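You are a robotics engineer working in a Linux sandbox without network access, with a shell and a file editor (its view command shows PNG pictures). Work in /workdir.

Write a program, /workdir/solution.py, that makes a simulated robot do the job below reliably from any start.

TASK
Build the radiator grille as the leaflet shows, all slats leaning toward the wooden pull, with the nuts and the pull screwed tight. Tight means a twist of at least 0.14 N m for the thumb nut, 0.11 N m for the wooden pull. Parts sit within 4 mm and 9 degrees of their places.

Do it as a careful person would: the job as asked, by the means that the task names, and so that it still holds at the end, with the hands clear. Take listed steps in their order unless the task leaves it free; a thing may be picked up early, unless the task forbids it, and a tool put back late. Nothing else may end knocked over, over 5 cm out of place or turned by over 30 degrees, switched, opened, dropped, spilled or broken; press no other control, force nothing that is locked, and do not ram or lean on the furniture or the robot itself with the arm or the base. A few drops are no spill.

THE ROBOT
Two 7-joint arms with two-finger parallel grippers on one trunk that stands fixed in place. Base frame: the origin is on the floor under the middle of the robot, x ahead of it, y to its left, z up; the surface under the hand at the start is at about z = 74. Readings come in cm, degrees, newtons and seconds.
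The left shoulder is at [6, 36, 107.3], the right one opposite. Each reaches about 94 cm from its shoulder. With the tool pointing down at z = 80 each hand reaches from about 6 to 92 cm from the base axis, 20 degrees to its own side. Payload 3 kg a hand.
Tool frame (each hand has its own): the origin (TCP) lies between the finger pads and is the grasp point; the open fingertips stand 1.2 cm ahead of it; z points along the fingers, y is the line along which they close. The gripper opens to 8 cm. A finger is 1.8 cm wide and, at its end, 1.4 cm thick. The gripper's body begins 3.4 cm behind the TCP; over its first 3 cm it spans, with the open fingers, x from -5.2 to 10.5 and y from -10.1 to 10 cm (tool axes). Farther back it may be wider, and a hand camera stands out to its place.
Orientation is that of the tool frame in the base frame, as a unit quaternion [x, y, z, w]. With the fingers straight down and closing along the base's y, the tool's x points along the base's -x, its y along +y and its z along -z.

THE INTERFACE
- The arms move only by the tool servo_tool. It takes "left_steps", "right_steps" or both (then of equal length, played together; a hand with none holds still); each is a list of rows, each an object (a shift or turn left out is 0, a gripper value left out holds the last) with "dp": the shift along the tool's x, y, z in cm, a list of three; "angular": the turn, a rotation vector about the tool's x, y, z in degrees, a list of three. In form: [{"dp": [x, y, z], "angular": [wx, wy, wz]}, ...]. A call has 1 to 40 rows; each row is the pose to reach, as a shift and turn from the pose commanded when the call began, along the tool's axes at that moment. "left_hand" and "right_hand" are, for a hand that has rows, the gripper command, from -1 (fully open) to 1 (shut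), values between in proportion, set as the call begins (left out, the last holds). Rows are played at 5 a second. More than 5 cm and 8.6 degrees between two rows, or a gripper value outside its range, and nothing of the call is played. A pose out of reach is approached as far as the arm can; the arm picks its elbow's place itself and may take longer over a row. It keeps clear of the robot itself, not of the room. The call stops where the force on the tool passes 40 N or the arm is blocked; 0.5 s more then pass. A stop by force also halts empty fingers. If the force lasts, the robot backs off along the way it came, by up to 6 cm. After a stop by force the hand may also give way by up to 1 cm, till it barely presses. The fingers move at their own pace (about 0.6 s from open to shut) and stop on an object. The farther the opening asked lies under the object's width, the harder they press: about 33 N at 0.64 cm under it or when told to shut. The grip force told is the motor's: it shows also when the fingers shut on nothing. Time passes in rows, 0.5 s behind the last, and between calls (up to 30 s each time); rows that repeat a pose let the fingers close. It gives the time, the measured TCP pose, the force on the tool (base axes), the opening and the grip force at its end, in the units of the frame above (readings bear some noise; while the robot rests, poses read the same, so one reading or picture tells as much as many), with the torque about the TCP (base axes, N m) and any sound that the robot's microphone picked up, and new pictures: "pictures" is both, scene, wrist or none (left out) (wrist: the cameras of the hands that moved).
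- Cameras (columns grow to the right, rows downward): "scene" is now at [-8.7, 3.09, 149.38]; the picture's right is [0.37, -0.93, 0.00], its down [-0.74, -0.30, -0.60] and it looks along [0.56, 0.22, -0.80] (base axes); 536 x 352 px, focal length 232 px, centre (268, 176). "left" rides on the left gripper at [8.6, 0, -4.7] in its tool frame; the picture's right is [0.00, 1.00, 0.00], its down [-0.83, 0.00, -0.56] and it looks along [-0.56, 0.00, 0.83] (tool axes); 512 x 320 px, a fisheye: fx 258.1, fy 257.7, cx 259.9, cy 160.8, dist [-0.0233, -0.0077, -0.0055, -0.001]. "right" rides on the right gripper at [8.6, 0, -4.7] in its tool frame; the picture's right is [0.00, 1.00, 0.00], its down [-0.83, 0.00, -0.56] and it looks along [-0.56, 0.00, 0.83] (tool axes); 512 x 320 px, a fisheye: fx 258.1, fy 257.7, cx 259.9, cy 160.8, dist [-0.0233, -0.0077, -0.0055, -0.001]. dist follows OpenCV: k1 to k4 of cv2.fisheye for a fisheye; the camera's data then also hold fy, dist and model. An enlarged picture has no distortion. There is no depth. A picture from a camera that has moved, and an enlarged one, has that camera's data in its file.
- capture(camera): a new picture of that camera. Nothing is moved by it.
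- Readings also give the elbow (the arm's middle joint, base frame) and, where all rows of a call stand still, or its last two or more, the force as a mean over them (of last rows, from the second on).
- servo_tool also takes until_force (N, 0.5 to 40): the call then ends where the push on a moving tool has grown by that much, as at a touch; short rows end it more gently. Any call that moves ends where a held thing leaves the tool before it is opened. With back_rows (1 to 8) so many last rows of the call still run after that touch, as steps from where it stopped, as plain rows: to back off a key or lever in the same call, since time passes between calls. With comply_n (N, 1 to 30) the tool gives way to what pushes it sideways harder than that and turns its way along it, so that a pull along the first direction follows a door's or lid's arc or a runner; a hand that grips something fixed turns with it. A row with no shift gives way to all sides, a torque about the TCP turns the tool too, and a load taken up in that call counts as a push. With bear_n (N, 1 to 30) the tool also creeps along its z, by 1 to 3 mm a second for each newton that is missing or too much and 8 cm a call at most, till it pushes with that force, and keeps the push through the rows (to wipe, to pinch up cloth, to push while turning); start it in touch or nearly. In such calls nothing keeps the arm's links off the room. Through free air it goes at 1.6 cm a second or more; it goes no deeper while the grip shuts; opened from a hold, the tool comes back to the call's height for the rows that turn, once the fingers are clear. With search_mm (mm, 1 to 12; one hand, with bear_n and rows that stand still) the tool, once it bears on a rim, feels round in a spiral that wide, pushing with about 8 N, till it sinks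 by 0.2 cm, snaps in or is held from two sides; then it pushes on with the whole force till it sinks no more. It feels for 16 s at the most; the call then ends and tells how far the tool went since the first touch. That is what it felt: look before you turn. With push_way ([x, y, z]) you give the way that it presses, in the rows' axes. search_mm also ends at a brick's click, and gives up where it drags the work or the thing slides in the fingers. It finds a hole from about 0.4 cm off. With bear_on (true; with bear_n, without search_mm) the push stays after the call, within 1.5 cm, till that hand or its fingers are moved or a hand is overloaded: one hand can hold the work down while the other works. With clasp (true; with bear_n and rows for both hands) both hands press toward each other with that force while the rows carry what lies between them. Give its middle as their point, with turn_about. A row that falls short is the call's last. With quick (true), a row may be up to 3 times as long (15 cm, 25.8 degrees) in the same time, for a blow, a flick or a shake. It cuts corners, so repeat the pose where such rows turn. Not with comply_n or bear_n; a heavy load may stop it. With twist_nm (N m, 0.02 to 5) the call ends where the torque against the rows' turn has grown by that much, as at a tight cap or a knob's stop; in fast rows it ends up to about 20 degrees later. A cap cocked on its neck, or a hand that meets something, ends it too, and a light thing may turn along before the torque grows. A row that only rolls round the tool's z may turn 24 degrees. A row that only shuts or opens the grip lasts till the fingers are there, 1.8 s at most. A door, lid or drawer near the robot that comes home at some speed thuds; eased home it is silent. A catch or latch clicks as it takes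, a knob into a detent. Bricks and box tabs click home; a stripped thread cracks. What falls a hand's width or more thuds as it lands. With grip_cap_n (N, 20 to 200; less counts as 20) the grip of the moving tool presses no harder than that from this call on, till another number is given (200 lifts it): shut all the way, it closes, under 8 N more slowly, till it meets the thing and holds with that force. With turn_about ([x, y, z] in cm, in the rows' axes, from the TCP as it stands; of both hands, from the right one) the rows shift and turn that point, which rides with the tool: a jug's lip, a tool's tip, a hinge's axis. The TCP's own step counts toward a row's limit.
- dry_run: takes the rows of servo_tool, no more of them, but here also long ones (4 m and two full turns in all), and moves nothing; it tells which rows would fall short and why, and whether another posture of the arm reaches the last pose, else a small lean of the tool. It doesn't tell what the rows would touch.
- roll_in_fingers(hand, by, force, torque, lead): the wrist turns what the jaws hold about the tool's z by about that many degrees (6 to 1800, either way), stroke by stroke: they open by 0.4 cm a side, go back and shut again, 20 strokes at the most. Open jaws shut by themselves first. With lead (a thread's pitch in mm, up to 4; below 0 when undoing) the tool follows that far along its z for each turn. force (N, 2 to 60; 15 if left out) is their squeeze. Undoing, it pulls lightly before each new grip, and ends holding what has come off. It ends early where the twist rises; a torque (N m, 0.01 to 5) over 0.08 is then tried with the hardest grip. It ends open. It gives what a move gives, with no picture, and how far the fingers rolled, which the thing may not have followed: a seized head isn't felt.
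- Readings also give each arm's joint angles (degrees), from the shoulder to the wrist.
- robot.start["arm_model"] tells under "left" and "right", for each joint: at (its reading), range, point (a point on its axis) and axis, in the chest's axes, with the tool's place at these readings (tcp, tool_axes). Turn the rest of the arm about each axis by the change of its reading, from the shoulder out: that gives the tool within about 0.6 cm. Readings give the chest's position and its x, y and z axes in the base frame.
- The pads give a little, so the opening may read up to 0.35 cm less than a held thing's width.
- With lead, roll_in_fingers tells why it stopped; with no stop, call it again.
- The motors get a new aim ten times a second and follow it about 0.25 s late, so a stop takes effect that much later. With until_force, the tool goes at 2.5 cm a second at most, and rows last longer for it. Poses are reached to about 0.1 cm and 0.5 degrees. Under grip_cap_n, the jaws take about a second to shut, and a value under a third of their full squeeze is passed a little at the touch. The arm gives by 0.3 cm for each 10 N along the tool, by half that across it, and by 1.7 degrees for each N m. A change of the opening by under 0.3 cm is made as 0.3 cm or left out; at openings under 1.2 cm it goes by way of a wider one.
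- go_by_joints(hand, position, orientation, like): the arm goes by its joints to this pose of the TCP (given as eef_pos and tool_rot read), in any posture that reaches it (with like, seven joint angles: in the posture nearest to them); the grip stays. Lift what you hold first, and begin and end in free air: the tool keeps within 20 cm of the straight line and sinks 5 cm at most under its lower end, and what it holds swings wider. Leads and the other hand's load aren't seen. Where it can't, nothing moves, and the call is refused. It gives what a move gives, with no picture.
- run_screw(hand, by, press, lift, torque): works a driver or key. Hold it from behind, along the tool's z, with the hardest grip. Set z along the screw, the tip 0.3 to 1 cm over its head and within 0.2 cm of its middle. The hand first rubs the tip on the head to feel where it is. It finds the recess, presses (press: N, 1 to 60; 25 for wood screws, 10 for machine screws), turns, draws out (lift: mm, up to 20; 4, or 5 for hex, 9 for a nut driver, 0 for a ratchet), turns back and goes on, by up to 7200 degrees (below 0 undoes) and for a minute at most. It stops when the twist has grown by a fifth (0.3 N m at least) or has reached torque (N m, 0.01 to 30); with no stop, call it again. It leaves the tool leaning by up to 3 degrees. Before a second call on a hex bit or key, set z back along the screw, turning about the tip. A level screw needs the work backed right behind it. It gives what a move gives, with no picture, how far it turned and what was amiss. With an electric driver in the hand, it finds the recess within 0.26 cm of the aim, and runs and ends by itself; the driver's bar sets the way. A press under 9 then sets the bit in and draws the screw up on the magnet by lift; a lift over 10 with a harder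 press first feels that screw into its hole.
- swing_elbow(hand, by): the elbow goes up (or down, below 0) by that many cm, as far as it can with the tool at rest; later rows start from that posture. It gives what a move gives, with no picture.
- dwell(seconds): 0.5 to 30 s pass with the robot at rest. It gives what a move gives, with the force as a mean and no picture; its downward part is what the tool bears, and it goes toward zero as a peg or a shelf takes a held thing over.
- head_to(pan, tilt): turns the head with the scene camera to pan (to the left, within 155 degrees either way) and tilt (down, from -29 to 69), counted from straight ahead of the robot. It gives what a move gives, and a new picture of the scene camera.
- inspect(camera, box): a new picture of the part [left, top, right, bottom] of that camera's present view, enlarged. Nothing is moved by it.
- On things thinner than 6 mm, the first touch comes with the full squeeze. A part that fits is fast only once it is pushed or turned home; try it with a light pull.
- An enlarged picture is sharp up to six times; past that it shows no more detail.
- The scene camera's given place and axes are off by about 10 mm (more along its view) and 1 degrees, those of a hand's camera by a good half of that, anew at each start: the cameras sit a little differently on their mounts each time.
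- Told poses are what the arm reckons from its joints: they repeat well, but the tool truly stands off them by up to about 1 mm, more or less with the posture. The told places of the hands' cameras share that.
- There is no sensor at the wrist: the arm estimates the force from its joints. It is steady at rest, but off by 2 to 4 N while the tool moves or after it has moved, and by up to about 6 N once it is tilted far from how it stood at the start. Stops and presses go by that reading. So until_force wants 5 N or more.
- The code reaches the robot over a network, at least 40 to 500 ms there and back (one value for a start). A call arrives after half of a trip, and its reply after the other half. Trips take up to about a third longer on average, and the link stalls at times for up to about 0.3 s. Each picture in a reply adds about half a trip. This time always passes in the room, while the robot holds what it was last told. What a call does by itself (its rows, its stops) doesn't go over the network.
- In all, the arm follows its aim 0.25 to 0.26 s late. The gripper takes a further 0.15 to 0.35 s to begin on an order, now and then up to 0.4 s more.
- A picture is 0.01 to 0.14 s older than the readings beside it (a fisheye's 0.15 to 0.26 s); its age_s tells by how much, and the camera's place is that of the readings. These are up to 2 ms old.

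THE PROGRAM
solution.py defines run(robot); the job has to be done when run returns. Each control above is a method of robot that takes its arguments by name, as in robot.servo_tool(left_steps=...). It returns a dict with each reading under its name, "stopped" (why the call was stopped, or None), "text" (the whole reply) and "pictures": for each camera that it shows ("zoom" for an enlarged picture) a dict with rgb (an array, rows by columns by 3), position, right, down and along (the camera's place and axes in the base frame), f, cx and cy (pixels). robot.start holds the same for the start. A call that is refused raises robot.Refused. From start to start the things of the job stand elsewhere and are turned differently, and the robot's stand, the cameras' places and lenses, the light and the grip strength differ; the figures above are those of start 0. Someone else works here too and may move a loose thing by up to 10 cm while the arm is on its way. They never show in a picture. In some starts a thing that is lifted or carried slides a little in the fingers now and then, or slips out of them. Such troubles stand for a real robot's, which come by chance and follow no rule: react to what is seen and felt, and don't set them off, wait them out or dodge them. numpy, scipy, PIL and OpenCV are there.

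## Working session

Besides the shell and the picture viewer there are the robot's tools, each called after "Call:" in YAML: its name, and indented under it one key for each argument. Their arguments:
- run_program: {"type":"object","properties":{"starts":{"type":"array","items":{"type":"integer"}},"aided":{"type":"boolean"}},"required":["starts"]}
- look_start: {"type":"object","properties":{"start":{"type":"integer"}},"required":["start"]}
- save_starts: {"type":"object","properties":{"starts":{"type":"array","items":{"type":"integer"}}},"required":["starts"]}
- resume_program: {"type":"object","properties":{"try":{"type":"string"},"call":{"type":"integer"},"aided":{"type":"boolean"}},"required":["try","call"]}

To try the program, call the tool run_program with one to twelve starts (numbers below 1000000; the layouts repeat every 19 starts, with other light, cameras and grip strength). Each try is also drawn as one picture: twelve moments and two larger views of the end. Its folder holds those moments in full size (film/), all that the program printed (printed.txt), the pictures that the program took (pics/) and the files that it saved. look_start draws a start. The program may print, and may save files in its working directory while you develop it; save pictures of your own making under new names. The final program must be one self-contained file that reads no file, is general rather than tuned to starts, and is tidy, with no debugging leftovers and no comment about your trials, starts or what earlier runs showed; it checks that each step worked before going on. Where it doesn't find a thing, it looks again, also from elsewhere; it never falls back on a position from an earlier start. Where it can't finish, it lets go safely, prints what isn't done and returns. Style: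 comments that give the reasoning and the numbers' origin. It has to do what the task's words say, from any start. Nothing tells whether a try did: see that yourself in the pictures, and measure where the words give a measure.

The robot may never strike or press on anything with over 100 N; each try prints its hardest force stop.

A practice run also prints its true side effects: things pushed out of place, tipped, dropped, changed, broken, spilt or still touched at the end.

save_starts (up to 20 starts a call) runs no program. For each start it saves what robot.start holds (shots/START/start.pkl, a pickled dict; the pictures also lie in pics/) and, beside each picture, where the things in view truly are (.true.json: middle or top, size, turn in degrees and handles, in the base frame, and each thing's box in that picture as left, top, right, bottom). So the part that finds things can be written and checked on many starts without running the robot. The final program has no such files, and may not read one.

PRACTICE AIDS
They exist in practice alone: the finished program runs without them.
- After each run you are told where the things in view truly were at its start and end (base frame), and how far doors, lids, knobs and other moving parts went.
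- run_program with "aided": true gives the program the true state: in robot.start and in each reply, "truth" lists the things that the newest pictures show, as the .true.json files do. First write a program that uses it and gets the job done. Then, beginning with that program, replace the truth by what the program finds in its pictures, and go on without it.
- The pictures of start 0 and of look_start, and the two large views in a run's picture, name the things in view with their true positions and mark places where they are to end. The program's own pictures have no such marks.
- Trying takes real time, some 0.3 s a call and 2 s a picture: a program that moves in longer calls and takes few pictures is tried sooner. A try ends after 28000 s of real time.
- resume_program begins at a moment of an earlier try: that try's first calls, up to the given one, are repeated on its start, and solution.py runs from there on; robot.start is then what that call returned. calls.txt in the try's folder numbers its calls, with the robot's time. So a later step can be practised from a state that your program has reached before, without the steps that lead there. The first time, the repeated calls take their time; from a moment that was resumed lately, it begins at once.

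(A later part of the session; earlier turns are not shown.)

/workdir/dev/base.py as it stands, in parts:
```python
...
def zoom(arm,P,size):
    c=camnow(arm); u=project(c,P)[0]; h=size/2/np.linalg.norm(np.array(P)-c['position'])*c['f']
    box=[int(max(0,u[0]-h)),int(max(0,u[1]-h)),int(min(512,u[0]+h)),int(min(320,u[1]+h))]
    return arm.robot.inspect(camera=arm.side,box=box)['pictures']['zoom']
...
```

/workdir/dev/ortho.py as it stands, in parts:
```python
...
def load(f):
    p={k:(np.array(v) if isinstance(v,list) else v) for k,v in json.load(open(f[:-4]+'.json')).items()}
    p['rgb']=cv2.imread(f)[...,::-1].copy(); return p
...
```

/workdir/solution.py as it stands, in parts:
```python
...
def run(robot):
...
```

Call:
run_program:
  starts: [3]
  aided: true

```text
start 3: the program ran to its end; ended at 66 s after 68 calls; force stops 1, the hardest at 44 N; side effects: none; picture: runs/009_start3/film.png
truly, at the start (base frame, cm): grille frame middle [55.3, 12.2, 77.1], turned -91.0 degrees; slotted rail middle [34.4, 10.4, 75.5], turned -91.0 degrees; cover strip middle [50.5, -12.1, 75.6], turned -2.0 degrees; slotted rail middle [42.2, 15.4, 75.5], turned -90.0 degrees; cover strip middle [50.3, -17.5, 75.6], turned -2.0 degrees; louvre slat middle [34.6, 42.7, 75.8], turned 8.0 degrees; louvre slat middle [37.5, 43.2, 75.8], turned 8.0 degrees; louvre slat middle [40.5, 43.6, 75.8], turned 8.0 degrees; louvre slat middle [43.5, 44.0, 75.8], turned 8.0 degrees; louvre slat middle [46.4, 44.4, 75.8], turned 8.0 degrees; louvre slat middle [49.4, 44.9, 75.8], turned 8.0 degrees; louvre slat middle [52.4, 45.3, 75.8], turned 8.0 degrees; louvre slat middle [55.4, 45.7, 75.8], turned 8.0 degrees; louvre slat middle [58.3, 46.2, 75.8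], turned 8.0 degrees; louvre slat middle [61.3, 46.6, 75.8], turned 8.0 degrees; louvre slat middle [64.3, 47.0, 75.8], turned 8.0 degrees
truly, at the end (base frame, cm): grille frame middle [55.3, 12.2, 77.1], turned -91.0 degrees; slotted rail middle [34.4, 10.4, 75.5], turned -91.0 degrees; cover strip middle [50.5, -12.1, 75.6], turned -2.0 degrees; slotted rail middle [42.2, 15.4, 75.5], turned -90.0 degrees; cover strip middle [50.3, -17.5, 75.6], turned -2.0 degrees; louvre slat middle [34.6, 42.7, 75.8], turned 8.0 degrees; louvre slat middle [37.5, 43.2, 75.8], turned 8.0 degrees; louvre slat middle [40.5, 43.6, 75.8], turned 8.0 degrees; louvre slat middle [43.5, 44.0, 75.8], turned 8.0 degrees; louvre slat middle [46.4, 44.4, 75.8], turned 8.0 degrees; louvre slat middle [49.4, 44.9, 75.8], turned 8.0 degrees; louvre slat middle [52.4, 45.3, 75.8], turned 8.0 degrees; louvre slat middle [55.4, 45.7, 75.8], turned 8.0 degrees; louvre slat middle [58.3, 46.2, 75.8], turned 8.0 degrees; louvre slat middle [61.3, 46.6, 75.8], turned 8.0 degrees; louvre slat middle [64.3, 47.0, 75.8], turned 8.0 degrees
.9, 26.1, 107.5, -15.1, 52.3, -22.9] [24.49, -27.51, 132.9] 37.1 then None
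right [53.3  5.2 93.6] err [ 1.97 -2.59  0.17] [-1.81  0.75 26.03] [14.4, 24.9, 26.1, 107.5, -15.1, 52.3, -23.0] [24.49, -27.51, 132.9] 38.4 then None
right [57.8  2.8 93.6] err [ 2.63 -0.43  0.09] [-1.84  0.73 26.1 ] [1.5, 36.3, 40.7, 96.4, -28.3, 59.4, -123.9] [29.6, -30.0, 129.1] 42.3 then None
right [55.3 -4.8 91.6] err [ 6.21 -0.72  0.36] [-1.76  1.07 25.93] [-10.5, 32.0, 39.1, 107.0, -1.5, 49.1, -90.3] [28.79, -34.91, 130.71] 45.0 then None
right [52.5 -0.7 91.9] err [ 4.61 -2.44  0.27] [-1.89  0.8  25.75] [1.9, 24.0, 27.6, 114.0, 17.4, 46.2, -10.3] [25.39, -31.51, 133.2] 48.5 then None
[67.21, 29.75, 79.12] [0.921, -0.321, 0.011, 0.221]
[67.21, 29.74, 79.12] [0.921, -0.321, 0.011, 0.221]
[67.21, 29.74, 79.12] [0.921, -0.321, 0.011, 0.221]
[50.   11.03 90.  ] [67.21, 29.75, 79.12] [0.921, -0.321, 0.011, 0.221] 59.8
[50.   11.06 90.  ] [67.09, 29.73, 79.1] [0.921, -0.321, 0.011, 0.221] 60.6
[50.   11.09 90.  ] [67.09, 29.73, 79.1] [0.921, -0.321, 0.011, 0.221] 61.5
[50.   11.06 90.  ] [67.09, 29.73, 79.1] [0.921, -0.321, 0.011, 0.221] 62.3
[50.   11.03 90.  ] [67.09, 29.73, 79.1] [0.921, -0.321, 0.011, 0.221] 63.1
[50.   11.13 90.  ] [67.1, 29.65, 79.23] [0.921, -0.321, 0.011, 0.221] 64.0
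left hand would fall short: row 4, 5, 6, 7, 8, 9, 10, 11, 12, 13, 14 (row 4: joint 7 at its end (1 is at the shoulder); short by 0.1 cm and 10.0 degrees; another posture of the arm reaches the last pose)
clock: 65.6
left_eef_pos: [67.06, 29.63, 79.26]
left_tool_rot: [0.963, -0.154, -0.026, 0.219]
left_contact_force: [-0.9, 1.3, 2.4]
left_moment: [-0.12, -0.21, -0.04]
left_grip_width: 7.4
left_gripper_force: 0.1
left_joint angles: [53.7, 71.9, -68.9, 100.5, 88.6, 88.4, 118.7]
left_elbow: [30.5, 15.6, 114.3]
left hand out of reach, approached as far as the arm can: row 4 (row 4: joint 7 at its end (1 is at the shoulder); short by 0.1 cm and 10.0 degrees)
right_eef_pos: [65.52, -36.74, 104.31]
right_tool_rot: [-0.224, 0.974, -0.014, -0.008]
right_contact_force: [-0.2, 0.2, 1.0]
right_moment: [-0.09, -0.01, 0.06]
right_grip_width: 7.99
right_gripper_force: 0.1
right_joint angles: [-11.3, 10.0, 11.7, 110.0, -4.4, 60.9, -23.5]
right_elbow: [19.5, -36.98, 137.0]
left joints allow a turn about the tool's z of: [330.0, 0.0]
chest position: [-0.01, -0.01, 107.3]
chest axes: [[1.0, 0.0, 0.0001], [0.0, 1.0, -0.0001], [-0.0001, 0.0001, 1.0]]
head pan, tilt: [5.5, 50.6]
stops so far: 1, the hardest at 44 N
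```

```bash
cd /workdir; head -22 runs/009_start3/printed.txt | cut -c1-220; ls runs/009_start3
```

```text
left [52.5 12.2 93.6] err [ 0.01 -0.05 -0.04] [0.11 0.   0.11] [15.9, 6.9, 11.3, 131.9, -2.3, 41.4, 28.9] [16.89, 31.19, 137.71] 3.5 then None
left [55.1 24.2 88.3] err [-0.04  0.03  0.03] [-0.11  0.11 -0.11] [7.7, 10.8, 5.6, 136.5, -1.7, 32.8, 14.6] [19.81, 33.31, 136.79] 5.3 then None
left [55.1  0.2 88.3] err [ 0.04 -0.04  0.01] [0.23 0.11 0.  ] [25.6, 25.1, 10.9, 114.2, -7.2, 41.4, 41.0] [24.01, 25.6, 132.49] 7.7 then None
left [55.3 16.8 97.2] err [-0.03 -0.01 -0.04] [-0.08  0.08 -0.16] [2.2, 4.3, 19.2, 129.2, -1.8, 46.7, -67.6] [15.99, 32.88, 138.2] 11.4 then None
left [53.3 14.2 93.6] err [-0.02 -0.05  0.01] [ 0.11 -0.04  0.23] [6.8, 6.8, 18.0, 132.3, -3.3, 41.3, -17.6] [17.1, 32.1, 137.8] 13.7 then None
left [53.9  9.7 93.6] err [ 0.02 -0.08  0.03] [-0.06  0.1   0.1 ] [18.0, 10.4, 10.9, 126.9, -2.6, 43.0, 90.7] [18.5, 30.31, 136.89] 17.6 then None
left [58.5 14.1 95.4] err [-2.19 -1.88 -0.84] [ -0.09  -0.15 -70.86] [96.0, 98.6, -104.1, 117.9, 91.3, 106.5, 118.6] [10.71, 3.8, 104.6] 22.1 then None
left [52.5  2.9 91.2] err [3.82 9.29 3.4 ] [-13.6  -36.12 135.37] [96.7, 96.0, -102.8, 118.0, 89.5, 104.1, 118.6] [10.29, 3.7, 105.8] 24.2 then None
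left [52.5 20.1 91.9] err [ 3.64 -8.01  2.57] [ 10.64  29.53 136.63] [96.9, 98.7, -103.8, 118.5, 91.0, 105.6, 118.8] [10.21, 3.69, 104.52] 25.5 then None
left [58.8 12.2 95.5] err [-1.86 10.51 -0.94] [ 10.45  29.47 136.51] [84.0, 72.1, -95.0, 128.6, 95.8, 104.2, 100.5] [17.31, 7.23, 117.7] 27.4 then None
stopped stopped in row 11 (left hand): the force on the tool passed its limit at 44 N (the readings are from after the stop) (hand on the other arm); the commanded pose is now the measured one
right [51.2 -1.5 95.3] err [0. 0. 0.] [0. 0. 0.] [19.7, 10.9, 17.2, 124.8, -0.2, 41.1, 36.7] [18.1, -29.09, 136.78] 32.1 then None
right [55.1  0.2 88.3] err [ 0.01 -0.32 -0.06] [-1.49  0.34  0.  ] [23.4, 25.7, 13.5, 113.5, -10.0, 43.0, 43.1] [24.41, -25.9, 132.3] 34.0 then None
right [55.3  3.5 95.4] err [-0.04 -0.88 -1.62] [ -1.79   0.   -18.96] [14.4, 24.9, 26.1, 107.5, -15.1, 52.3, -22.9] [24.49, -27.51, 132.9] 37.1 then None
right [53.3  5.2 93.6] err [ 1.97 -2.59  0.17] [-1.81  0.75 26.03] [14.4, 24.9, 26.1, 107.5, -15.1, 52.3, -23.0] [24.49, -27.51, 132.9] 38.4 then None
right [57.8  2.8 93.6] err [ 2.63 -0.43  0.09] [-1.84  0.73 26.1 ] [1.5, 36.3, 40.7, 96.4, -28.3, 59.4, -123.9] [29.6, -30.0, 129.1] 42.3 then None
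right [55.3 -4.8 91.6] err [ 6.21 -0.72  0.36] [-1.76  1.07 25.93] [-10.5, 32.0, 39.1, 107.0, -1.5, 49.1, -90.3] [28.79, -34.91, 130.71] 45.0 then None
right [52.5 -0.7 91.9] err [ 4.61 -2.44  0.27] [-1.89  0.8  25.75] [1.9, 24.0, 27.6, 114.0, 17.4, 46.2, -10.3] [25.39, -31.51, 133.2] 48.5 then None
[67.21, 29.75, 79.12] [0.921, -0.321, 0.011, 0.221]
[67.21, 29.74, 79.12] [0.921, -0.321, 0.011, 0.221]
[67.21, 29.74, 79.12] [0.921, -0.321, 0.011, 0.221]
[50.   11.03 90.  ] [67.21, 29.75, 79.12] [0.921, -0.321, 0.011, 0.221] 59.8
cal.pkl
calls.txt
film
film.png
pics
printed.txt
solution.py
```

```bash
mkdir -p /workdir/dev/src; cd /workdir/dev/src; cat > 10_geometry.py <<'E'
# ----------------------------------------------------------------------------------------------
# Poses
# ----------------------------------------------------------------------------------------------

X, Y, Z = np.eye(3)
DOWN = np.diag([-1.0, 1.0, -1.0])  # the tool pointing down and closing along the base's y


def turn(axis, degrees):
    """The rotation matrix for a turn about a unit axis."""
    return Rotation.from_rotvec(np.radians(degrees) * np.asarray(axis, float)).as_matrix()


def unit(v):
    return v / np.maximum(np.linalg.norm(v, axis=-1, keepdims=True), 1e-12)


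def wrap(degrees, period=360.0):
    return (degrees + period / 2) % period - period / 2


def heading(v):
    return np.degrees(np.arctan2(v[1], v[0]))


class Pose:
    """A rigid placement: rotation matrix R and position p. a @ b is b given in a's axes."""

    def __init__(self, p=(0, 0, 0), R=np.eye(3)):
        self.p, self.R = np.array(p, float), np.array(R, float)

    def __matmul__(self, other):
        return Pose(self.at(other.p), self.R @ other.R)

    def inverse(self):
        return Pose(-self.R.T @ self.p, self.R.T)

    def at(self, points):
        """Points given in this pose's axes, in the parent's axes."""
        return np.asarray(points, float) @ self.R.T + self.p

    def local(self, points):
        return (np.asarray(points, float) - self.p) @ self.R

    def shifted(self, by):
        """Shifted along the parent's axes."""
        return Pose(self.p + by, self.R)

    def stepped(self, step):
        """Shifted by step[:3] and turned by the rotation vector step[3:] (radians), in its own axes."""
        return self @ Pose(step[:3], Rotation.from_rotvec(step[3:]).as_matrix())

    def step_to(self, other):
        return np.r_[self.local(other.p), Rotation.from_matrix(self.R.T @ other.R).as_rotvec()]

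    def apart(self, other):
        """Distance (cm) and angle (degrees) between two poses."""
        step = self.step_to(other)
        return np.linalg.norm(step[:3]), np.degrees(np.linalg.norm(step[3:]))

    @property
    def yaw(self):
        return heading(self.R[:, 0])


def flat(x, y, z, yaw=0.0):
    return Pose((x, y, z), turn(Z, yaw))


# ----------------------------------------------------------------------------------------------
# Shapes: what a camera can see of a part (its edges) and what the part hides (convex solids)
# ----------------------------------------------------------------------------------------------

class Shape:
    def __init__(self):
        self.points = np.zeros((0, 3))     # samples along the edges
        self.tangents = np.zeros((0, 3))
        self.faces = np.zeros((0, 2, 3))   # on a round surface: the normals on both sides, else zeros
        self.solids = []                   # each as rows (normal, offset) of its bounding planes
        self.corners = []                  # the corners of each solid

    def _add(self, points, tangents, faces=0.0):
        self.points = np.vstack([self.points, points])
        self.tangents = np.vstack([self.tangents, np.broadcast_to(tangents, points.shape)])
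        self.faces = np.vstack([self.faces, np.broadcast_to(faces, (len(points), 2, 3))])

    def line(self, a, b, spacing=0.5, faces=0.0):
        a, b = np.array(a, float), np.array(b, float)
        count = max(1, round(np.linalg.norm(b - a) / spacing))
        self._add(a + np.outer((np.arange(count) + 0.5) / count, b - a), unit(b - a), faces)

    def outline(self, corners, spacing=0.5):
        for a, b in zip(corners, [*corners[1:], corners[0]]):
            self.line(a, b, spacing)

    def circle(self, centre, radius, count=20):
        angles = np.arange(count) * 2 * np.pi / count
        out = np.c_[np.cos(angles), np.sin(angles), np.zeros(count)]
        self._add(np.asarray(centre) + radius * out, np.cross(Z, out))

    def solid(self, corners):
        self.corners.append(np.array(corners, float))
        self.solids.append(np.unique(ConvexHull(corners).equations.round(6), axis=0))

    def block(self, xs, ys, zs):
        self.solid([(x, y, z) for x in xs for y in ys for z in zs])

    def lathe(self, foot, profile, spacing=0.25, sides=32):
        """A round solid on an upright axis; profile lists (radius, height). Its contour depends on the view."""
        angles = np.arange(sides) * 2 * np.pi / sides
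        out = np.c_[np.cos(angles), np.sin(angles), np.zeros(sides)]
        rings = [np.asarray(foot) + radius * out + height * Z for radius, height in profile]
        for low, high in zip(rings, rings[1:]):
            normals = unit(np.cross(np.roll(low, -1, 0) - low, high - low))
            for k in range(sides):
                self.line(low[k], high[k], spacing, normals[[k - 1, k]])
            self.solid(np.vstack([low[::2], high[::2]]))


class Thing:
    """A shape at a pose in the base frame."""

    def __init__(self, name, shape, pose):
        self.name, self.shape, self.pose = name, shape, pose

    def hides(self, points, eye):
        """Which of the points lie behind (or inside) this thing, seen from the eye."""
        points, eye = self.pose.local(points), self.pose.local(eye)
        hidden = np.zeros(len(points), bool)
        for planes in self.shape.solids:
            # The solid is shrunk by 0.2 mm so that it doesn't hide its own front edges.
            out_at_point = points @ planes[:, :3].T + planes[:, 3] + 0.02
            rise = eye @ planes[:, :3].T + planes[:, 3] + 0.02 - out_at_point
            cut = -out_at_point / np.where(np.abs(rise) < 1e-9, 1e-9, rise)
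            enter = np.where(rise <= -1e-9, cut, 0).max(1).clip(0)
            leave = np.where(rise > -1e-9, cut, 1).min(1).clip(None, 1)
            hidden |= enter < leave
        return hidden


E
cat > 20_vision.py <<'E'
# ----------------------------------------------------------------------------------------------
# Pictures, and fitting shapes to their edges
# ----------------------------------------------------------------------------------------------

class Mount:
    """How a camera truly sits against its told place. It is learnt from the pictures of each run."""

    def __init__(self, shift_cm, turn_degrees):
        self.pose = Pose()
        self.spread = np.r_[[shift_cm] * 3, [np.radians(turn_degrees)] * 3]


class View:
    """A picture with its camera's data; blockers are the robot's own parts that stand in it."""

    def __init__(self, picture, mount, blockers=()):
        self.rgb = picture["rgb"].astype(np.float32)
        axes = np.column_stack([picture["right"], picture["down"], picture["along"]])
        self.told = Pose(picture["position"], Rotation.from_matrix(axes).as_matrix())
        self.focal = np.array([picture["f"], picture.get("fy", picture["f"])])
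        self.centre = np.array([picture["cx"], picture["cy"]])
        self.fisheye = picture.get("dist")
        self.mount, self.blockers = mount, list(blockers)

    @property
    def pose(self):
        return self.told @ self.mount.pose

    def project(self, points):
        """Pixel places (column, row); points behind the camera come out far off the picture."""
        local = self.pose.local(points)
        across, depth = local[..., :2], local[..., 2:]
        if self.fisheye is None:
            plane = across / np.maximum(depth, 1e-3)
        else:
            radius = np.linalg.norm(across, axis=-1, keepdims=True) + 1e-9
            angle = np.minimum(np.arctan2(radius, depth), 1.3)
            bend = 1 + sum(k * angle ** (2 * n + 2) for n, k in enumerate(self.fisheye))
            plane = across / radius * angle * bend
        return plane * self.focal + self.centre - PIXEL_CENTRE

    def holds(self, pixels, margin=3):
        size = np.array(self.rgb.shape[1::-1])
        inside = ((pixels >= margin) & (pixels <= size - 1 - margin)).all(-1)
        if self.fisheye is not None:  # the lens's image circle ends about 57 degrees off its axis
            inside &= np.linalg.norm((pixels - self.centre) / self.focal, axis=-1) < 0.94
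        return inside

    def sees(self, points, things=()):
        seen = self.holds(self.project(points))
        for thing in [*things, *self.blockers]:
            if seen.any():
                seen[seen] = ~thing.hides(points[seen], self.pose.p)
        return seen

    def colours(self, pixels):
        """Colours at an array (rows, columns, 2) of pixel places."""
        return cv2.remap(self.rgb, pixels.astype(np.float32), None, cv2.INTER_LINEAR,
                         borderMode=cv2.BORDER_REPLICATE)

    def pixels_per_cm(self, point):
        return self.focal[0] / np.linalg.norm(point - self.pose.p)


class Edges:
    """The samples of a thing's edges that one view can see."""

    def __init__(self, view, thing, others):
        shape, pose = thing.shape, thing.pose
        to_eye = pose.local(view.pose.p) - shape.points
        facing = np.einsum("nfk,nk->nf", shape.faces, to_eye)
        keep = facing[:, 0] * facing[:, 1] <= 0
        keep &= np.abs((unit(to_eye) * shape.tangents).sum(1)) < 0.97  # edges seen end on have no direction
        keep[keep] = view.sees(pose.at(shape.points[keep]), [thing, *others])
        self.view, self.thing = view, thing
        self.points, self.tangents = shape.points[keep], shape.tangents[keep]

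    def in_picture(self):
        """Pixel places, the edges' normals there, and how far a sample crosses its edge per cm of shift."""
        points = self.thing.pose.at(self.points)
        pixels = self.view.project(points)
        slopes = np.stack([(self.view.project(points + 1e-3 * axis) - pixels) / 1e-3 for axis in (X, Y, Z)], -1)
        along = unit(np.einsum("nij,nj->ni", slopes, self.tangents @ self.thing.pose.R.T))
        normals = np.c_[-along[:, 1], along[:, 0]]
        return pixels, normals, np.einsum("ni,nij->nj", normals, slopes)

    def contrast(self, pixels, normals, offsets):
        """Edge strength along each normal, relative to the local brightness, so that shade doesn't matter."""
        along = np.c_[normals[:, 1], -normals[:, 0]]
        steps = np.r_[offsets[0] - 1, offsets[0] - 0.5, offsets, offsets[-1] + 0.5, offsets[-1] + 1]
        places = pixels[:, None] + steps[None, :, None] * normals[:, None]
        colours = sum(self.view.colours(places + k * along[:, None]) for k in (-2, -1, 0, 1, 2)) / 5
        change = colours[:, 4:] + colours[:, 3:-1] - colours[:, 1:-3] - colours[:, :-4]
        level = uniform_filter1d(colours.mean(2), 13, axis=1)[:, 2:-2]
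        return np.linalg.norm(change, axis=2) / (level + 15)

    def measure(self, reach_cm):
        """For each sample: pixels from the model's edge to the picture's, its weight, and in_picture's slopes."""
        pixels, normals, slopes = self.in_picture()
        reach = np.maximum(reach_cm * np.linalg.norm(slopes, axis=1), 2.0)
        half = min(np.ceil(reach.max()), 60)
        offsets = np.arange(-half, half + 0.25, 0.5)
        strength = self.contrast(pixels, normals, offsets)
        peak = np.zeros_like(strength)
        middle = strength[:, 1:-1]
        peak[:, 1:-1] = middle * ((middle >= strength[:, :-2]) & (middle > strength[:, 2:]))
        nearness = np.clip(1 - (offsets / reach[:, None]) ** 2, 0, None)
        best = (peak / (peak + 0.5) * nearness).argmax(1).clip(1, len(offsets) - 2)
        rows = np.arange(len(best))
        before, top, after = (strength[rows, best + k] for k in (-1, 0, 1))
        gap = offsets[best] + 0.25 * (before - after) / np.minimum(before - 2 * top + after, -1e-6)
        found = peak[rows, best] * (nearness[rows, best] > 0)
        return np.where(found > 0, gap, 0), np.clip((found - EDGE_FAINT) / EDGE_CLEAR, 0, 1), slopes


PIXEL_CENTRE = 0.5   # the cameras' cx and cy count from a pixel's corner, arrays from its middle
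EDGE_FAINT = 0.08    # edge strength that grain alone reaches
EDGE_CLEAR = 0.25    # this much more, and an edge counts in full

# How far a fit may move a thing along and about its own axes (cm, radians); 0 keeps that freedom fixed.
ON_TABLE = np.array([3, 3, 0, 0, 0, 0.3])
LEVEL = np.array([3, 3, 1, 0, 0, 0.3])
FREE = np.array([3, 3, 3, 0.3, 0.3, 0.3])


def fit(views, freedoms, others=(), mounts=(), reaches=(0.4, 0.25, 0.15, 0.1, 0.1)):
    """Moves things (a dict of thing: freedom) and camera mounts till the shapes' edges lie on the pictures'.

    Each round looks for edges within one of the reaches (cm) and solves a robust least-squares problem.
    Returns, for each thing, the share of its visible edge samples that found an edge where they should.
    """
    movers = [*freedoms, *mounts]
    spread = np.concatenate([*freedoms.values(), *(mount.spread for mount in mounts)])
    prior = 1 / np.maximum(spread, 1e-7) ** 2
    anchors = [thing.pose for thing in freedoms] + [Pose() for _ in mounts]
    for reach in reaches:
        rows, gaps, weights, scales, owners = [], [], [], [], []
        for view in views:
            for k, thing in enumerate(freedoms):
                edges = Edges(view, thing, [t for t in (*freedoms, *others) if t is not thing])
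                if len(edges.points) < 3:
                    continue
                gap, weight, slopes = edges.measure(reach)
                row = np.zeros((len(gap), len(spread)))
                own = slopes @ thing.pose.R
                row[:, 6 * k:6 * k + 6] = np.c_[own, np.cross(edges.points, own)]
                if view.mount in mounts:
                    m = 6 * movers.index(view.mount)
                    seen, points = slopes @ view.pose.R, view.pose.local(thing.pose.at(edges.points))
                    row[:, m:m + 6] = -np.c_[seen, np.cross(points, seen)]
                # Gaps are judged in cm at the thing, but never finer than the pixels allow.
                per_cm = np.maximum(np.linalg.norm(slopes, axis=1), 1e-6)
                sigma = np.hypot(0.02 * per_cm, 0.4)
                rows.append(row / sigma[:, None])
                gaps.append(gap / sigma)
                weights.append(weight)
                scales.append(np.maximum(reach * per_cm / 4, 0.6) / sigma)
                owners.append(np.full(len(gap), k))
        if not rows:
            return [0.0] * len(freedoms)
        rows, gaps, weights, scales, owners = map(np.concatenate, (rows, gaps, weights, scales, owners))
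        moved = np.concatenate([anchor.step_to(mover.pose) for anchor, mover in zip(anchors, movers)])
        step = np.zeros(len(spread))
        for widen in (3, 2, 1, 1, 1):
            # Neighbouring samples share their errors, so about ten of them count as one against the prior.
            w = 0.1 * weights / (1 + ((gaps - rows @ step) / (scales * widen)) ** 2) ** 2
            step = np.linalg.solve(rows.T @ (rows * w[:, None]) + np.diag(prior), rows.T @ (w * gaps) - prior * moved)
        for k, mover in enumerate(movers):
            mover.pose = mover.pose.stepped(step[6 * k:6 * k + 6])
    hit = (weights > 0.2) * (np.abs(gaps - rows @ step) < 2.2)
    return [hit[owners == k].mean() if (owners == k).sum() >= 12 else 0.0 for k in range(len(freedoms))]


E
cat > 00_head.py <<'E'
import cv2
import numpy as np
from scipy.ndimage import uniform_filter1d
from scipy.spatial import ConvexHull
from scipy.spatial.transform import Rotation

E
cd /workdir; cat > dev/lib.py <<'E'
import glob, json, pickle, os
_src=''.join(open(f).read() for f in sorted(glob.glob('/workdir/dev/src/*.py')))
open('/tmp/_all.py','w').write(_src)
exec(compile(_src,'/tmp/_all.py','exec'))
np.set_printoptions(precision=3,suppress=True,linewidth=170)
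def loadpic(f):
    p={k:(np.array(v) if isinstance(v,list) else v) for k,v in json.load(open(f[:-4]+'.json')).items()}
    p['rgb']=cv2.imread(f)[...,::-1].copy(); return p
def overlay(view,things,sc=2,gain=1.0,others=(),rot=False):
    im=(255*np.clip(view.rgb*gain/255.,0,1)**0.7).astype(np.uint8)
    im=cv2.resize(im,None,fx=sc,fy=sc,interpolation=cv2.INTER_CUBIC)
    for t in things:
        e=Edges(view,t,[o for o in (*things,*others) if o is not t])
        if not len(e.points): continue
        px=view.project(t.pose.at(e.points))
        for u in (px+0.5)*sc-0.5:
            cv2.circle(im,(int(round(u[0]*8)),int(round(u[1]*8))),6,(0,255,255),-1,cv2.LINE_AA,3)
    return im[::-1,::-1].copy() if rot else im
def plane(view,pose,ur,vr,s,gain=1,grid=1):
    us=np.arange(ur[0],ur[1]-1e-6,1/s); vs=np.arange(vr[1],vr[0]+1e-6,-1/s)
    P=np.stack([*np.meshgrid(us,vs),np.zeros((len(vs),len(us)))],-1)
    im=cv2.remap(view.rgb,view.project(pose.at(P)).astype(np.float32),None,cv2.INTER_CUBIC)
    im=(255*np.clip(im/255.*gain,0,1)**0.7).astype(np.uint8).copy()
    if grid:
        for u in np.arange(np.ceil(ur[0]/grid)*grid,ur[1],grid):
            x=int(round((u-ur[0])*s)); cv2.line(im,(x,0),(x,8),(255,255,0),1); cv2.putText(im,'%g'%u,(x+1,20),0,0.4,(255,255,0),1)
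            for v in np.arange(np.ceil(vr[0]/grid)*grid,vr[1],grid):
                y=int(round((vr[1]-v)*s)); cv2.circle(im,(x,y),1,(0,255,255),-1)
        for v in np.arange(np.ceil(vr[0]/grid)*grid,vr[1],grid):
            y=int(round((vr[1]-v)*s)); cv2.putText(im,'%g'%v,(1,y),0,0.4,(255,255,0),1)
    return im
def tile(ims,cols,f='/workdir/out/a.png'):
    H=max(i.shape[0] for i in ims); W=max(i.shape[1] for i in ims); rows=(len(ims)+cols-1)//cols
    M=np.zeros((rows*H,cols*W,3),np.uint8)
    for k,i in enumerate(ims):
        if i.ndim==2: i=np.dstack([i]*3)
        M[k//cols*H:k//cols*H+i.shape[0],k%cols*W:k%cols*W+i.shape[1]]=i
    cv2.imwrite(f,M[...,::-1])
E
cat > dev/cal1.py <<'E'
import sys; sys.path.insert(0,'/workdir/dev')
from lib import *
import lib
def frame_shape(L=18.5,W=10,T=1.2,H=2.8,lipv=8.7,ch=0.3,wu=14.7,wv=5.4,su=16.25,sv=7.4,sr=0.3,stop=6.2):
    s=Shape()
    for z in (0,T): s.outline([(wu,wv,z),(-wu,wv,z),(-wu,-wv,z),(wu,-wv,z)])
    s.outline([(L,W,0),(-L,W,0),(-L,-W,0),(L,-W,0)])
    for a in (-1,1):
        s.block((-L,L),(a*wv,a*W),(0,T)); s.block((a*wu,a*L),(-W,W),(0,T))
        prof=[(lipv,T),(lipv,H-ch),(lipv+ch,H),(W,H),(W,0)]
        s.solid([(u,a*v,z) for u in (-L,L) for v,z in prof])
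        for v,z in (prof[0],prof[1],prof[3]): s.line((-L,a*v,z),(L,a*v,z))
        s.line((a*L,-8.7,T),(a*L,8.7,T))
        for b in (-1,1):
            for (v0,z0),(v1,z1) in zip(prof,prof[1:]): s.line((b*L,a*v0,z0),(b*L,a*v1,z1),0.3)
            s.lathe((b*su,a*sv,0),[(sr,3.0),(sr,stop-0.1)],0.4)
    return s
def coarse(view,thing,rng=2.0):
    e=Edges(view,thing,[]); px,n,sl=e.in_picture()
    best=None; R=int(rng*view.pixels_per_cm(thing.pose.p))
    img=cv2.GaussianBlur(np.log(view.rgb+15),(0,0),1.2)
    gx,gy=cv2.Sobel(img,-1,1,0)/8,cv2.Sobel(img,-1,0,1)/8
    sc=np.zeros((2*R+1,2*R+1))
    maps=[np.pad(cv2.dilate(np.minimum(np.linalg.norm(gx*np.cos(a)+gy*np.sin(a),axis=2),0.12),np.ones((3,3))),R) for a in np.arange(8)*np.pi/8]
    for u,nn in zip(px.round().astype(int),n):
        k=int(round(np.arctan2(nn[1],nn[0])/np.pi*8))%8
        sc+=maps[k][u[1]:u[1]+2*R+1,u[0]:u[0]+2*R+1]
    j,i=np.unravel_index(sc.argmax(),sc.shape); return np.array([i-R,j-R])
if __name__=='__main__':
    D=pickle.load(open('/workdir/runs/009_start3/cal.pkl','rb'))
    for kind in ('raw','zoom'):
      for pc in (0.5,):
        lib.PIXEL_CENTRE=pc
        for side in ('left','right'):
            m=Mount(0.6,0.6); fr=Thing('frame',frame_shape(),flat(55.3,12.2,74,-91))
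            V=[View(d[kind],m) for d in D['data'] if d['side']==side]
            sh=coarse(V[0],fr); print(sh)
            m.pose=m.pose.stepped(np.r_[-sh/V[0].pixels_per_cm(fr.pose.p),0,0,0,0])
            fit(V[:1],{fr:np.array([.1,.1,.1,0,0,.01])},mounts=[m],reaches=(0.6,.4,.3,.2))
            q=fit(V,{fr:LEVEL},mounts=[m],reaches=(0.6,.5,.4,.3,.2,.15,.1,.1))
            print(kind,side,q,fr.pose.p,fr.pose.yaw,'mount',m.pose.p,np.degrees(Pose().step_to(m.pose)[3:]))
            for v in V:
                t=Thing('f',fr.shape,fr.pose); q=fit([v],{t:LEVEL},reaches=(.2,.15,.1,.1))
                print('   ',np.round(q,2),t.pose.p-fr.pose.p,round(t.pose.yaw-fr.pose.yaw,2))
            if side=='left' and kind=='zoom': tile([overlay(v,[fr],1.5,rot=True) for v in V[1:3]],2)
            pickle.dump((m.pose.p,m.pose.R,fr.pose.p,fr.pose.R),open(f'/workdir/out/mount3_{side}_{kind}.pkl','wb'))
E
time python3 dev/cal1.py
```

```text
[0 1]
raw left [np.float64(0.8771284566135404)] [55.349 12.227 73.985] -91.08327387255397 mount [ 0.186 -0.307 -0.436] [-0.445 -0.223  0.212]
    [0.87] [ 0.006 -0.039 -0.024] -0.05
    [0.9] [ 0.03   0.095 -0.058] 0.11
    [0.91] [-0.009 -0.039 -0.005] -0.0
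    [0.81] [0.009 0.098 0.003] 0.06
    [0.92] [ 0.024  0.063 -0.007] -0.13
    [0.92] [ 0.037  0.022 -0.021] -0.12
    [0.91] [0.029 0.003 0.017] 0.03
    [0.92] [-0.021 -0.03   0.045] 0.03
    [0.9] [ 0.018 -0.003  0.028] 0.0
    [0.91] [0.005 0.007 0.03 ] 0.1
[-9  6]
raw right [np.float64(0.8154400917882314)] [55.431 12.13  74.044] -91.10493727622514 mount [ 0.205 -0.519 -0.681] [0.292 0.865 0.681]
    [0.83] [ 0.105 -0.303 -0.159] 0.26
    [0.91] [ 0.008 -0.025 -0.035] -0.04
    [0.83] [-0.01   0.087 -0.015] 0.0
    [0.83] [0.015 0.013 0.003] -0.05
    [0.91] [0.016 0.039 0.003] -0.14
    [0.85] [-0.028 -0.014 -0.012] 0.09
    [0.87] [-0.005  0.095  0.012] 0.18
[0 1]
zoom left [np.float64(0.8260195379128547)] [55.356 12.246 74.004] -90.97050685024067 mount [ 0.235 -0.275 -0.429] [-0.385 -0.338  0.113]
    [0.88] [-0.007 -0.005 -0.026] 0.01
    [0.94] [-0.009 -0.027 -0.02 ] -0.04
    [0.86] [-0.034  0.003  0.006] 0.12
    [0.74] [-0.001  0.008 -0.026] -0.0
    [0.91] [ 0.037  0.038 -0.001] -0.08
    [0.84] [ 0.024 -0.036 -0.03 ] -0.08
    [0.84] [ 0.026 -0.004  0.033] -0.06
    [0.84] [-0.003 -0.02   0.049] -0.03
    [0.84] [0.015 0.004 0.029] -0.03
    [0.88] [-0.017  0.007  0.019] 0.08
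[-9  7]
zoom right [np.float64(0.78368999421631)] [55.416 12.149 74.171] -91.18923172309987 mount [ 0.228 -0.494 -0.812] [0.294 0.808 0.756]
    [0.87] [-0.084 -0.068 -0.08 ] 0.3
    [0.87] [ 0.003  0.028 -0.001] 0.02
    [0.77] [ 0.015  0.02  -0.013] -0.08
    [0.76] [ 0.01   0.025 -0.013] -0.04
    [0.92] [0.07  0.042 0.075] -0.02
    [0.9] [ 0.004 -0.081  0.024] 0.05
    [0.8] [ 0.008  0.023 -0.015] 0.03
real	0m4.040s
user	0m3.518s
sys	0m0.382s
```

View /workdir/out/a.png

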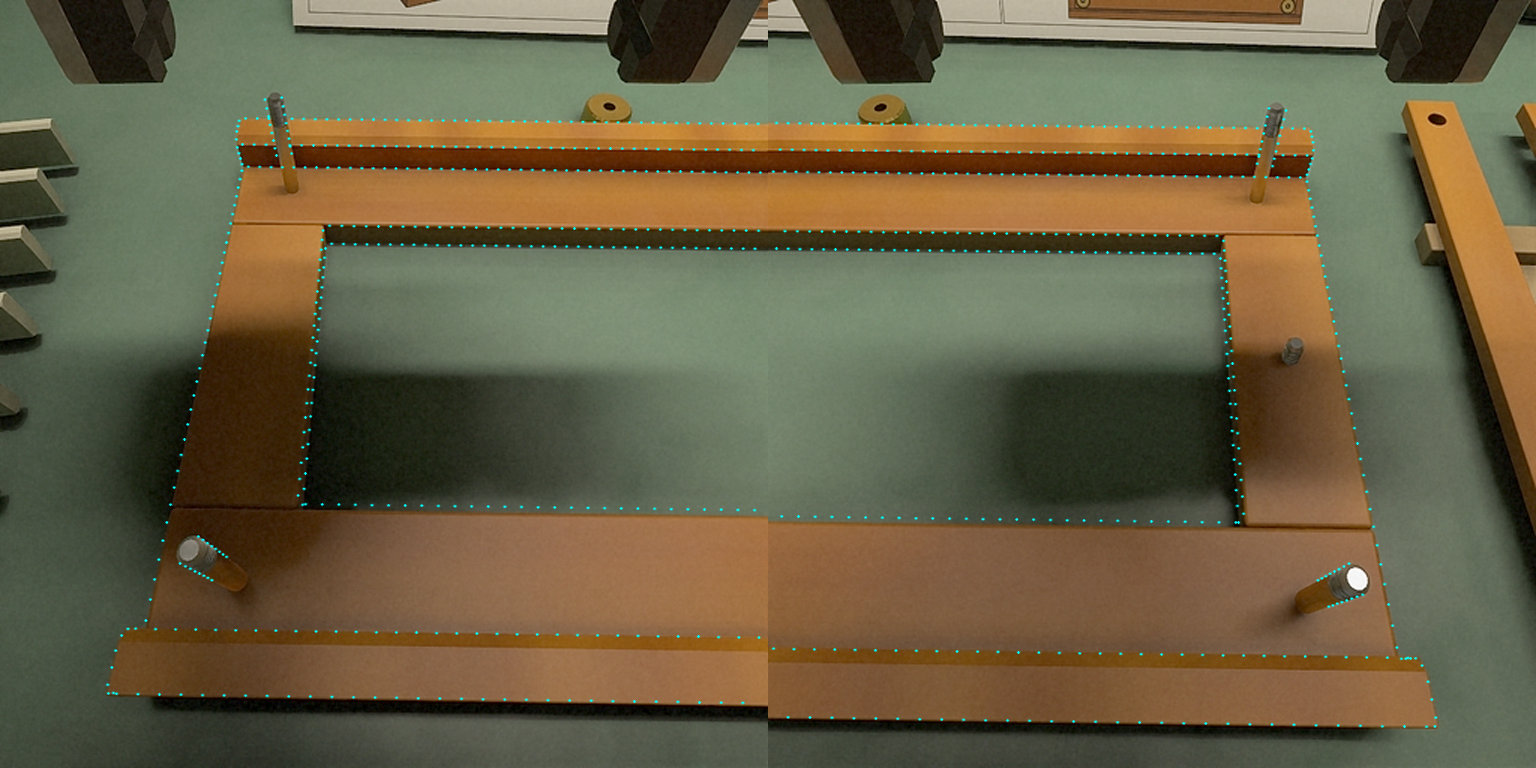

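```bash
cd /workdir; cat > dev/shapefit.py <<'E'
import sys; sys.path.insert(0,'/workdir/dev')
from lib import *
import lib
def shapefit(fn,params,free,items,reaches=(.25,.2,.15,.1,.08,.08),pose_spread=FREE,others=()):
    """items: list of (views, pose); refines params and each pose"""
    params=dict(params); poses=[p for _,p in items]; n=len(free)
    for reach in reaches:
        s=fn(**params); ds=[]
        for k in free:
            q=dict(params); q[k]+=1e-4; ds.append((fn(**q).points-s.points)/1e-4)
        key={tuple(np.round(np.r_[p,t],6)):i for i,(p,t) in enumerate(zip(s.points,s.tangents))}
        A=[];b=[];W=[]
        for j,(views,_) in enumerate(items):
            t=Thing('x',s,poses[j])
            for v in views:
                e=Edges(v,t,others)
                if len(e.points)<3: continue
                g,w,sl=e.measure(reach); own=sl@t.pose.R
                idx=[key[tuple(np.round(np.r_[p,tt],6))] for p,tt in zip(e.points,e.tangents)]
                row=np.zeros((len(g),n+6*len(items)))
                for k in range(n): row[:,k]=(own*ds[k][idx]).sum(1)
                row[:,n+6*j:n+6*j+6]=np.c_[own,np.cross(e.points,own)]
                sg=np.hypot(0.02*np.linalg.norm(sl,axis=1),0.4)
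                A.append(row/sg[:,None]);b.append(g/sg);W.append(w)
        A,b,W=np.vstack(A),np.concatenate(b),np.concatenate(W); x=np.zeros(A.shape[1])
        pr=np.r_[np.full(n,1/0.3**2),np.tile(1/np.maximum(pose_spread,1e-6)**2,len(items))]
        for sc in (8,4,2,2,2):
            w=W/(1+((b-A@x)/sc)**2)**2; H=A.T@(A*w[:,None])+np.diag(pr); x=np.linalg.solve(H,A.T@(w*b))
        for k,name in enumerate(free): params[name]+=x[k]
        poses=[p.stepped(x[n+6*j:n+6*j+6]) for j,p in enumerate(poses)]
    sd=np.sqrt(np.diag(np.linalg.inv(H)))[:n]
    print({k:(round(float(params[k]),3),round(float(sd[i]),3)) for i,k in enumerate(free)},'rms',np.sqrt((w*(b-A@x)**2).sum()/w.sum()))
    return params,poses
def mount3(side,kind='zoom'):
    a=pickle.load(open(f'/workdir/out/mount3_{side}_{kind}.pkl','rb')); m=Mount(.6,.6); m.pose=Pose(a[0],a[1]); return m,Pose(a[2],a[3])
E
cat > dev/cal2.py <<'E'
from shapefit import *
from cal1 import frame_shape
D=pickle.load(open('/workdir/runs/009_start3/cal.pkl','rb'))
# conventions: compare raw with zoom directly
lib.PIXEL_CENTRE=0
def cmp(raw,zoom):
    m=Mount(1,1); a,b=View(raw,m),View(zoom,m)
    h,w=b.rgb.shape[:2]; uu=np.stack(np.meshgrid(np.arange(w),np.arange(h)),-1)+0.5
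    P=b.pose.at(np.dstack([(uu-b.centre)/b.focal,np.ones((h,w))]))
    A=cv2.remap(a.rgb,a.project(P).astype(np.float32),None,cv2.INTER_CUBIC).mean(2); B=cv2.GaussianBlur(b.rgb.mean(2),(0,0),1.2)
    M=np.eye(2,3,dtype=np.float32); cv2.findTransformECC(B,A,M,cv2.MOTION_AFFINE,(3,100,1e-6),None,3)
    return (M@[w/2,h/2,1]-[w/2,h/2])*a.focal[0]/b.focal[0], M[0,0],M[1,1], b.focal[0]
for d in D['data'][:4]+D['data'][11:13]: print(cmp(d['raw'],d['zoom']))
print('scene',cmp(*D['scene']))
lib.PIXEL_CENTRE=0.5
items=[]
for d in D['data'][:10]+D['data'][11:]:
    m,fp=mount3(d['side']); items.append(([View(d['zoom'],m)],fp))
P=dict(L=18.5,W=10,T=1.2,H=2.8,lipv=8.7,ch=0.3,wu=14.7,wv=5.5,su=16.25,sv=7.4,sr=0.3,stop=6.2)
shapefit(frame_shape,P,['T','H','lipv','ch','wu','wv','su','sv','sr','W'],items)
shapefit(frame_shape,P,['T','H','lipv','ch','wu','wv','su','sv','sr','L'],items)
E
cd dev; python3 cal2.py
```

```text
(array([-13.978,  -0.965]), np.float32(0.99144685), np.float32(0.98465335), np.float64(380.9))
(array([17.753,  3.054]), np.float32(1.0038422), np.float32(0.9997533), np.float64(380.9))
(array([-6.276, -2.644]), np.float32(1.0050349), np.float32(0.9989103), np.float64(380.9))
(array([-1.093, 12.246]), np.float32(0.97648525), np.float32(0.8997074), np.float64(380.9))
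(array([ 1.364, -3.506]), np.float32(1.008207), np.float32(1.0066231), np.float64(380.9))
(array([ 5.866, 14.249]), np.float32(0.9860205), np.float32(0.8942385), np.float64(380.9))
scene (array([-0.436, -0.473]), np.float32(0.9979385), np.float32(0.99540156), np.float64(1091.7))
{'T': (1.307, 0.003), 'H': (2.916, 0.004), 'lipv': (8.684, 0.001), 'ch': (0.315, 0.003), 'wu': (14.748, 0.002), 'wv': (5.524, 0.001), 'su': (16.23, 0.003), 'sv': (7.409, 0.002), 'sr': (0.29, 0.001), 'W': (10.016, 0.002)} rms 0.4472795008078496
{'T': (1.305, 0.003), 'H': (2.912, 0.004), 'lipv': (8.671, 0.001), 'ch': (0.315, 0.003), 'wu': (14.725, 0.003), 'wv': (5.516, 0.001), 'su': (16.205, 0.004), 'sv': (7.398, 0.002), 'sr': (0.289, 0.001), 'L': (18.471, 0.003)} rms 0.44722886305859155
```

```bash
cd /workdir/dev; cat > cal3.py <<'E'
from shapefit import *
import glob
D=pickle.load(open('/workdir/runs/009_start3/cal.pkl','rb'))
lib.PIXEL_CENTRE=0
def cmp(raw,zoom):
    m=Mount(1,1); a,b=View(raw,m),View(zoom,m)
    h,w=b.rgb.shape[:2]; uu=np.stack(np.meshgrid(np.arange(w),np.arange(h)),-1)+0.5
    P=b.pose.at(np.dstack([(uu-b.centre)/b.focal,np.ones((h,w))]))
    A=cv2.remap(a.rgb,a.project(P).astype(np.float32),None,cv2.INTER_CUBIC).mean(2)[70:430,40:470].copy(); B=cv2.GaussianBlur(b.rgb.mean(2),(0,0),1.2)[70:430,40:470].copy()
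    M=np.eye(2,3,dtype=np.float32); _,M=cv2.findTransformECC(B,A,M,cv2.MOTION_AFFINE,(3,100,1e-6),None,3)
    return (M@[215,180,1]-[215,180])*a.focal[0]/b.focal[0], M[0,0],M[1,1]
for d in D['data'][:4]+D['data'][11:14]: print(cmp(d['raw'],d['zoom']))
lib.PIXEL_CENTRE=0.5
def frame_shape(L=18.47,W=10,T=1.3,H=2.9,lipv=8.68,ch=0.3,wu=14.73,wv=5.52,su=16.22,sv=7.4,sr=0.29,stop=6.3,tr=0.2,pu=16.6,ptop=2.3,B=0):
    s=Shape()
    for z in (B,T): s.outline([(wu,wv,z),(-wu,wv,z),(-wu,-wv,z),(wu,-wv,z)])
    s.outline([(L,W,B),(-L,W,B),(-L,-W,B),(L,-W,B)])
    s.lathe((pu,0,0),[(sr,T+0.2),(sr,ptop-0.1)],0.2); s.circle((pu,0,ptop),tr,10)
    for a in (-1,1):
        s.block((-L,L),(a*wv,a*W),(B,T)); s.block((a*wu,a*L),(-W,W),(B,T))
        prof=[(lipv,T),(lipv,H-ch),(lipv+ch,H),(W,H),(W,B)]
        s.solid([(u,a*v,z) for u in (-L,L) for v,z in prof])
        for v,z in (prof[0],prof[1],prof[3]): s.line((-L,a*v,z),(L,a*v,z),0.51)
        s.line((a*L,-8.7,T),(a*L,8.7,T))
        for b in (-1,1):
            for (v0,z0),(v1,z1) in zip(prof,prof[1:]): s.line((b*L,a*v0,z0),(b*L,a*v1,z1),0.3)
            s.lathe((b*su,a*sv,0),[(sr,3.0),(sr,stop-0.1)],0.4); s.circle((b*su,a*sv,stop),tr,10)
    return s
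mL,fp=mount3('left'); mR,fpR=mount3('right')
fs=sorted(glob.glob('/workdir/runs/007_start3/pics/*zoom.png')); V7=[View(loadpic(f),mR) for f in fs]
fs=sorted(glob.glob('/workdir/runs/005_start3/pics/*zoom.png')); V5=[View(loadpic(f),mR if k<3 else mL) for k,f in enumerate(fs)]
fs=sorted(glob.glob('/workdir/runs/006_start3/pics/*zoom.png')); V6=[View(loadpic(f),mR if k<2 else mL) for k,f in enumerate(fs)]
if __name__=='__main__':
    items=[(V7[3:6],fpR.shifted(-0.15*Z)),(V7[6:7],fpR.shifted(-0.15*Z))]
    for d in D['data'][:10]+D['data'][11:]:
        m,f=mount3(d['side']); items.append(([View(d['zoom'],m)],f))
    import inspect
    P={k:v.default for k,v in inspect.signature(frame_shape).parameters.items()}
    P,poses=shapefit(frame_shape,P,['T','H','lipv','ch','wu','wv','su','sv','sr','L','stop','tr','pu','ptop'],items)
    t=Thing('f',frame_shape(**P),poses[0]); R=t.pose.R
    side=lambda u: t.pose@Pose((u,0,0),np.column_stack([Y,Z,X]))
    tile([plane(V7[4],side(18.5),(4,11),(-0.5,4),100,grid=.5),plane(V7[4],side(P['su']),(4,11),(2.5,7),100,grid=.5)],2)
E
python3 cal3.py
```

```text
(array([-13.694,  -1.455]), np.float32(0.9916659), np.float32(0.991675))
(array([18.505,  2.864]), np.float32(0.99292237), np.float32(1.0021027))
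(array([-6.195, -3.554]), np.float32(1.0059246), np.float32(1.0072302))
(array([-0.787, -3.025]), np.float32(1.0054014), np.float32(1.0049334))
(array([ 1.408, -3.693]), np.float32(1.0087241), np.float32(1.0092676))
(array([-0.524, -0.624]), np.float32(1.0002569), np.float32(0.9992177))
(array([-0.741, -0.658]), np.float32(1.0003444), np.float32(0.99959576))Traceback (most recent call last):
  File "/workdir/dev/cal3.py", line 39, in <module>
    P,poses=shapefit(frame_shape,P,['T','H','lipv','ch','wu','wv','su','sv','sr','L','stop','tr','pu','ptop'],items)
            ~~~~~~~~^^^^^^^^^^^^^^^^^^^^^^^^^^^^^^^^^^^^^^^^^^^^^^^^^^^^^^^^^^^^^^^^^^^^^^^^^^^^^^^^^^^^^^^^^^^^^^^^
  File "/workdir/dev/shapefit.py", line 10, in shapefit
    q=dict(params); q[k]+=1e-4; ds.append((fn(**q).points-s.points)/1e-4)
                                           ~~~~~~~~~~~~~~^~~~~~~~~
ValueError: operands could not be broadcast together with shapes (2328,3) (2296,3) 
```

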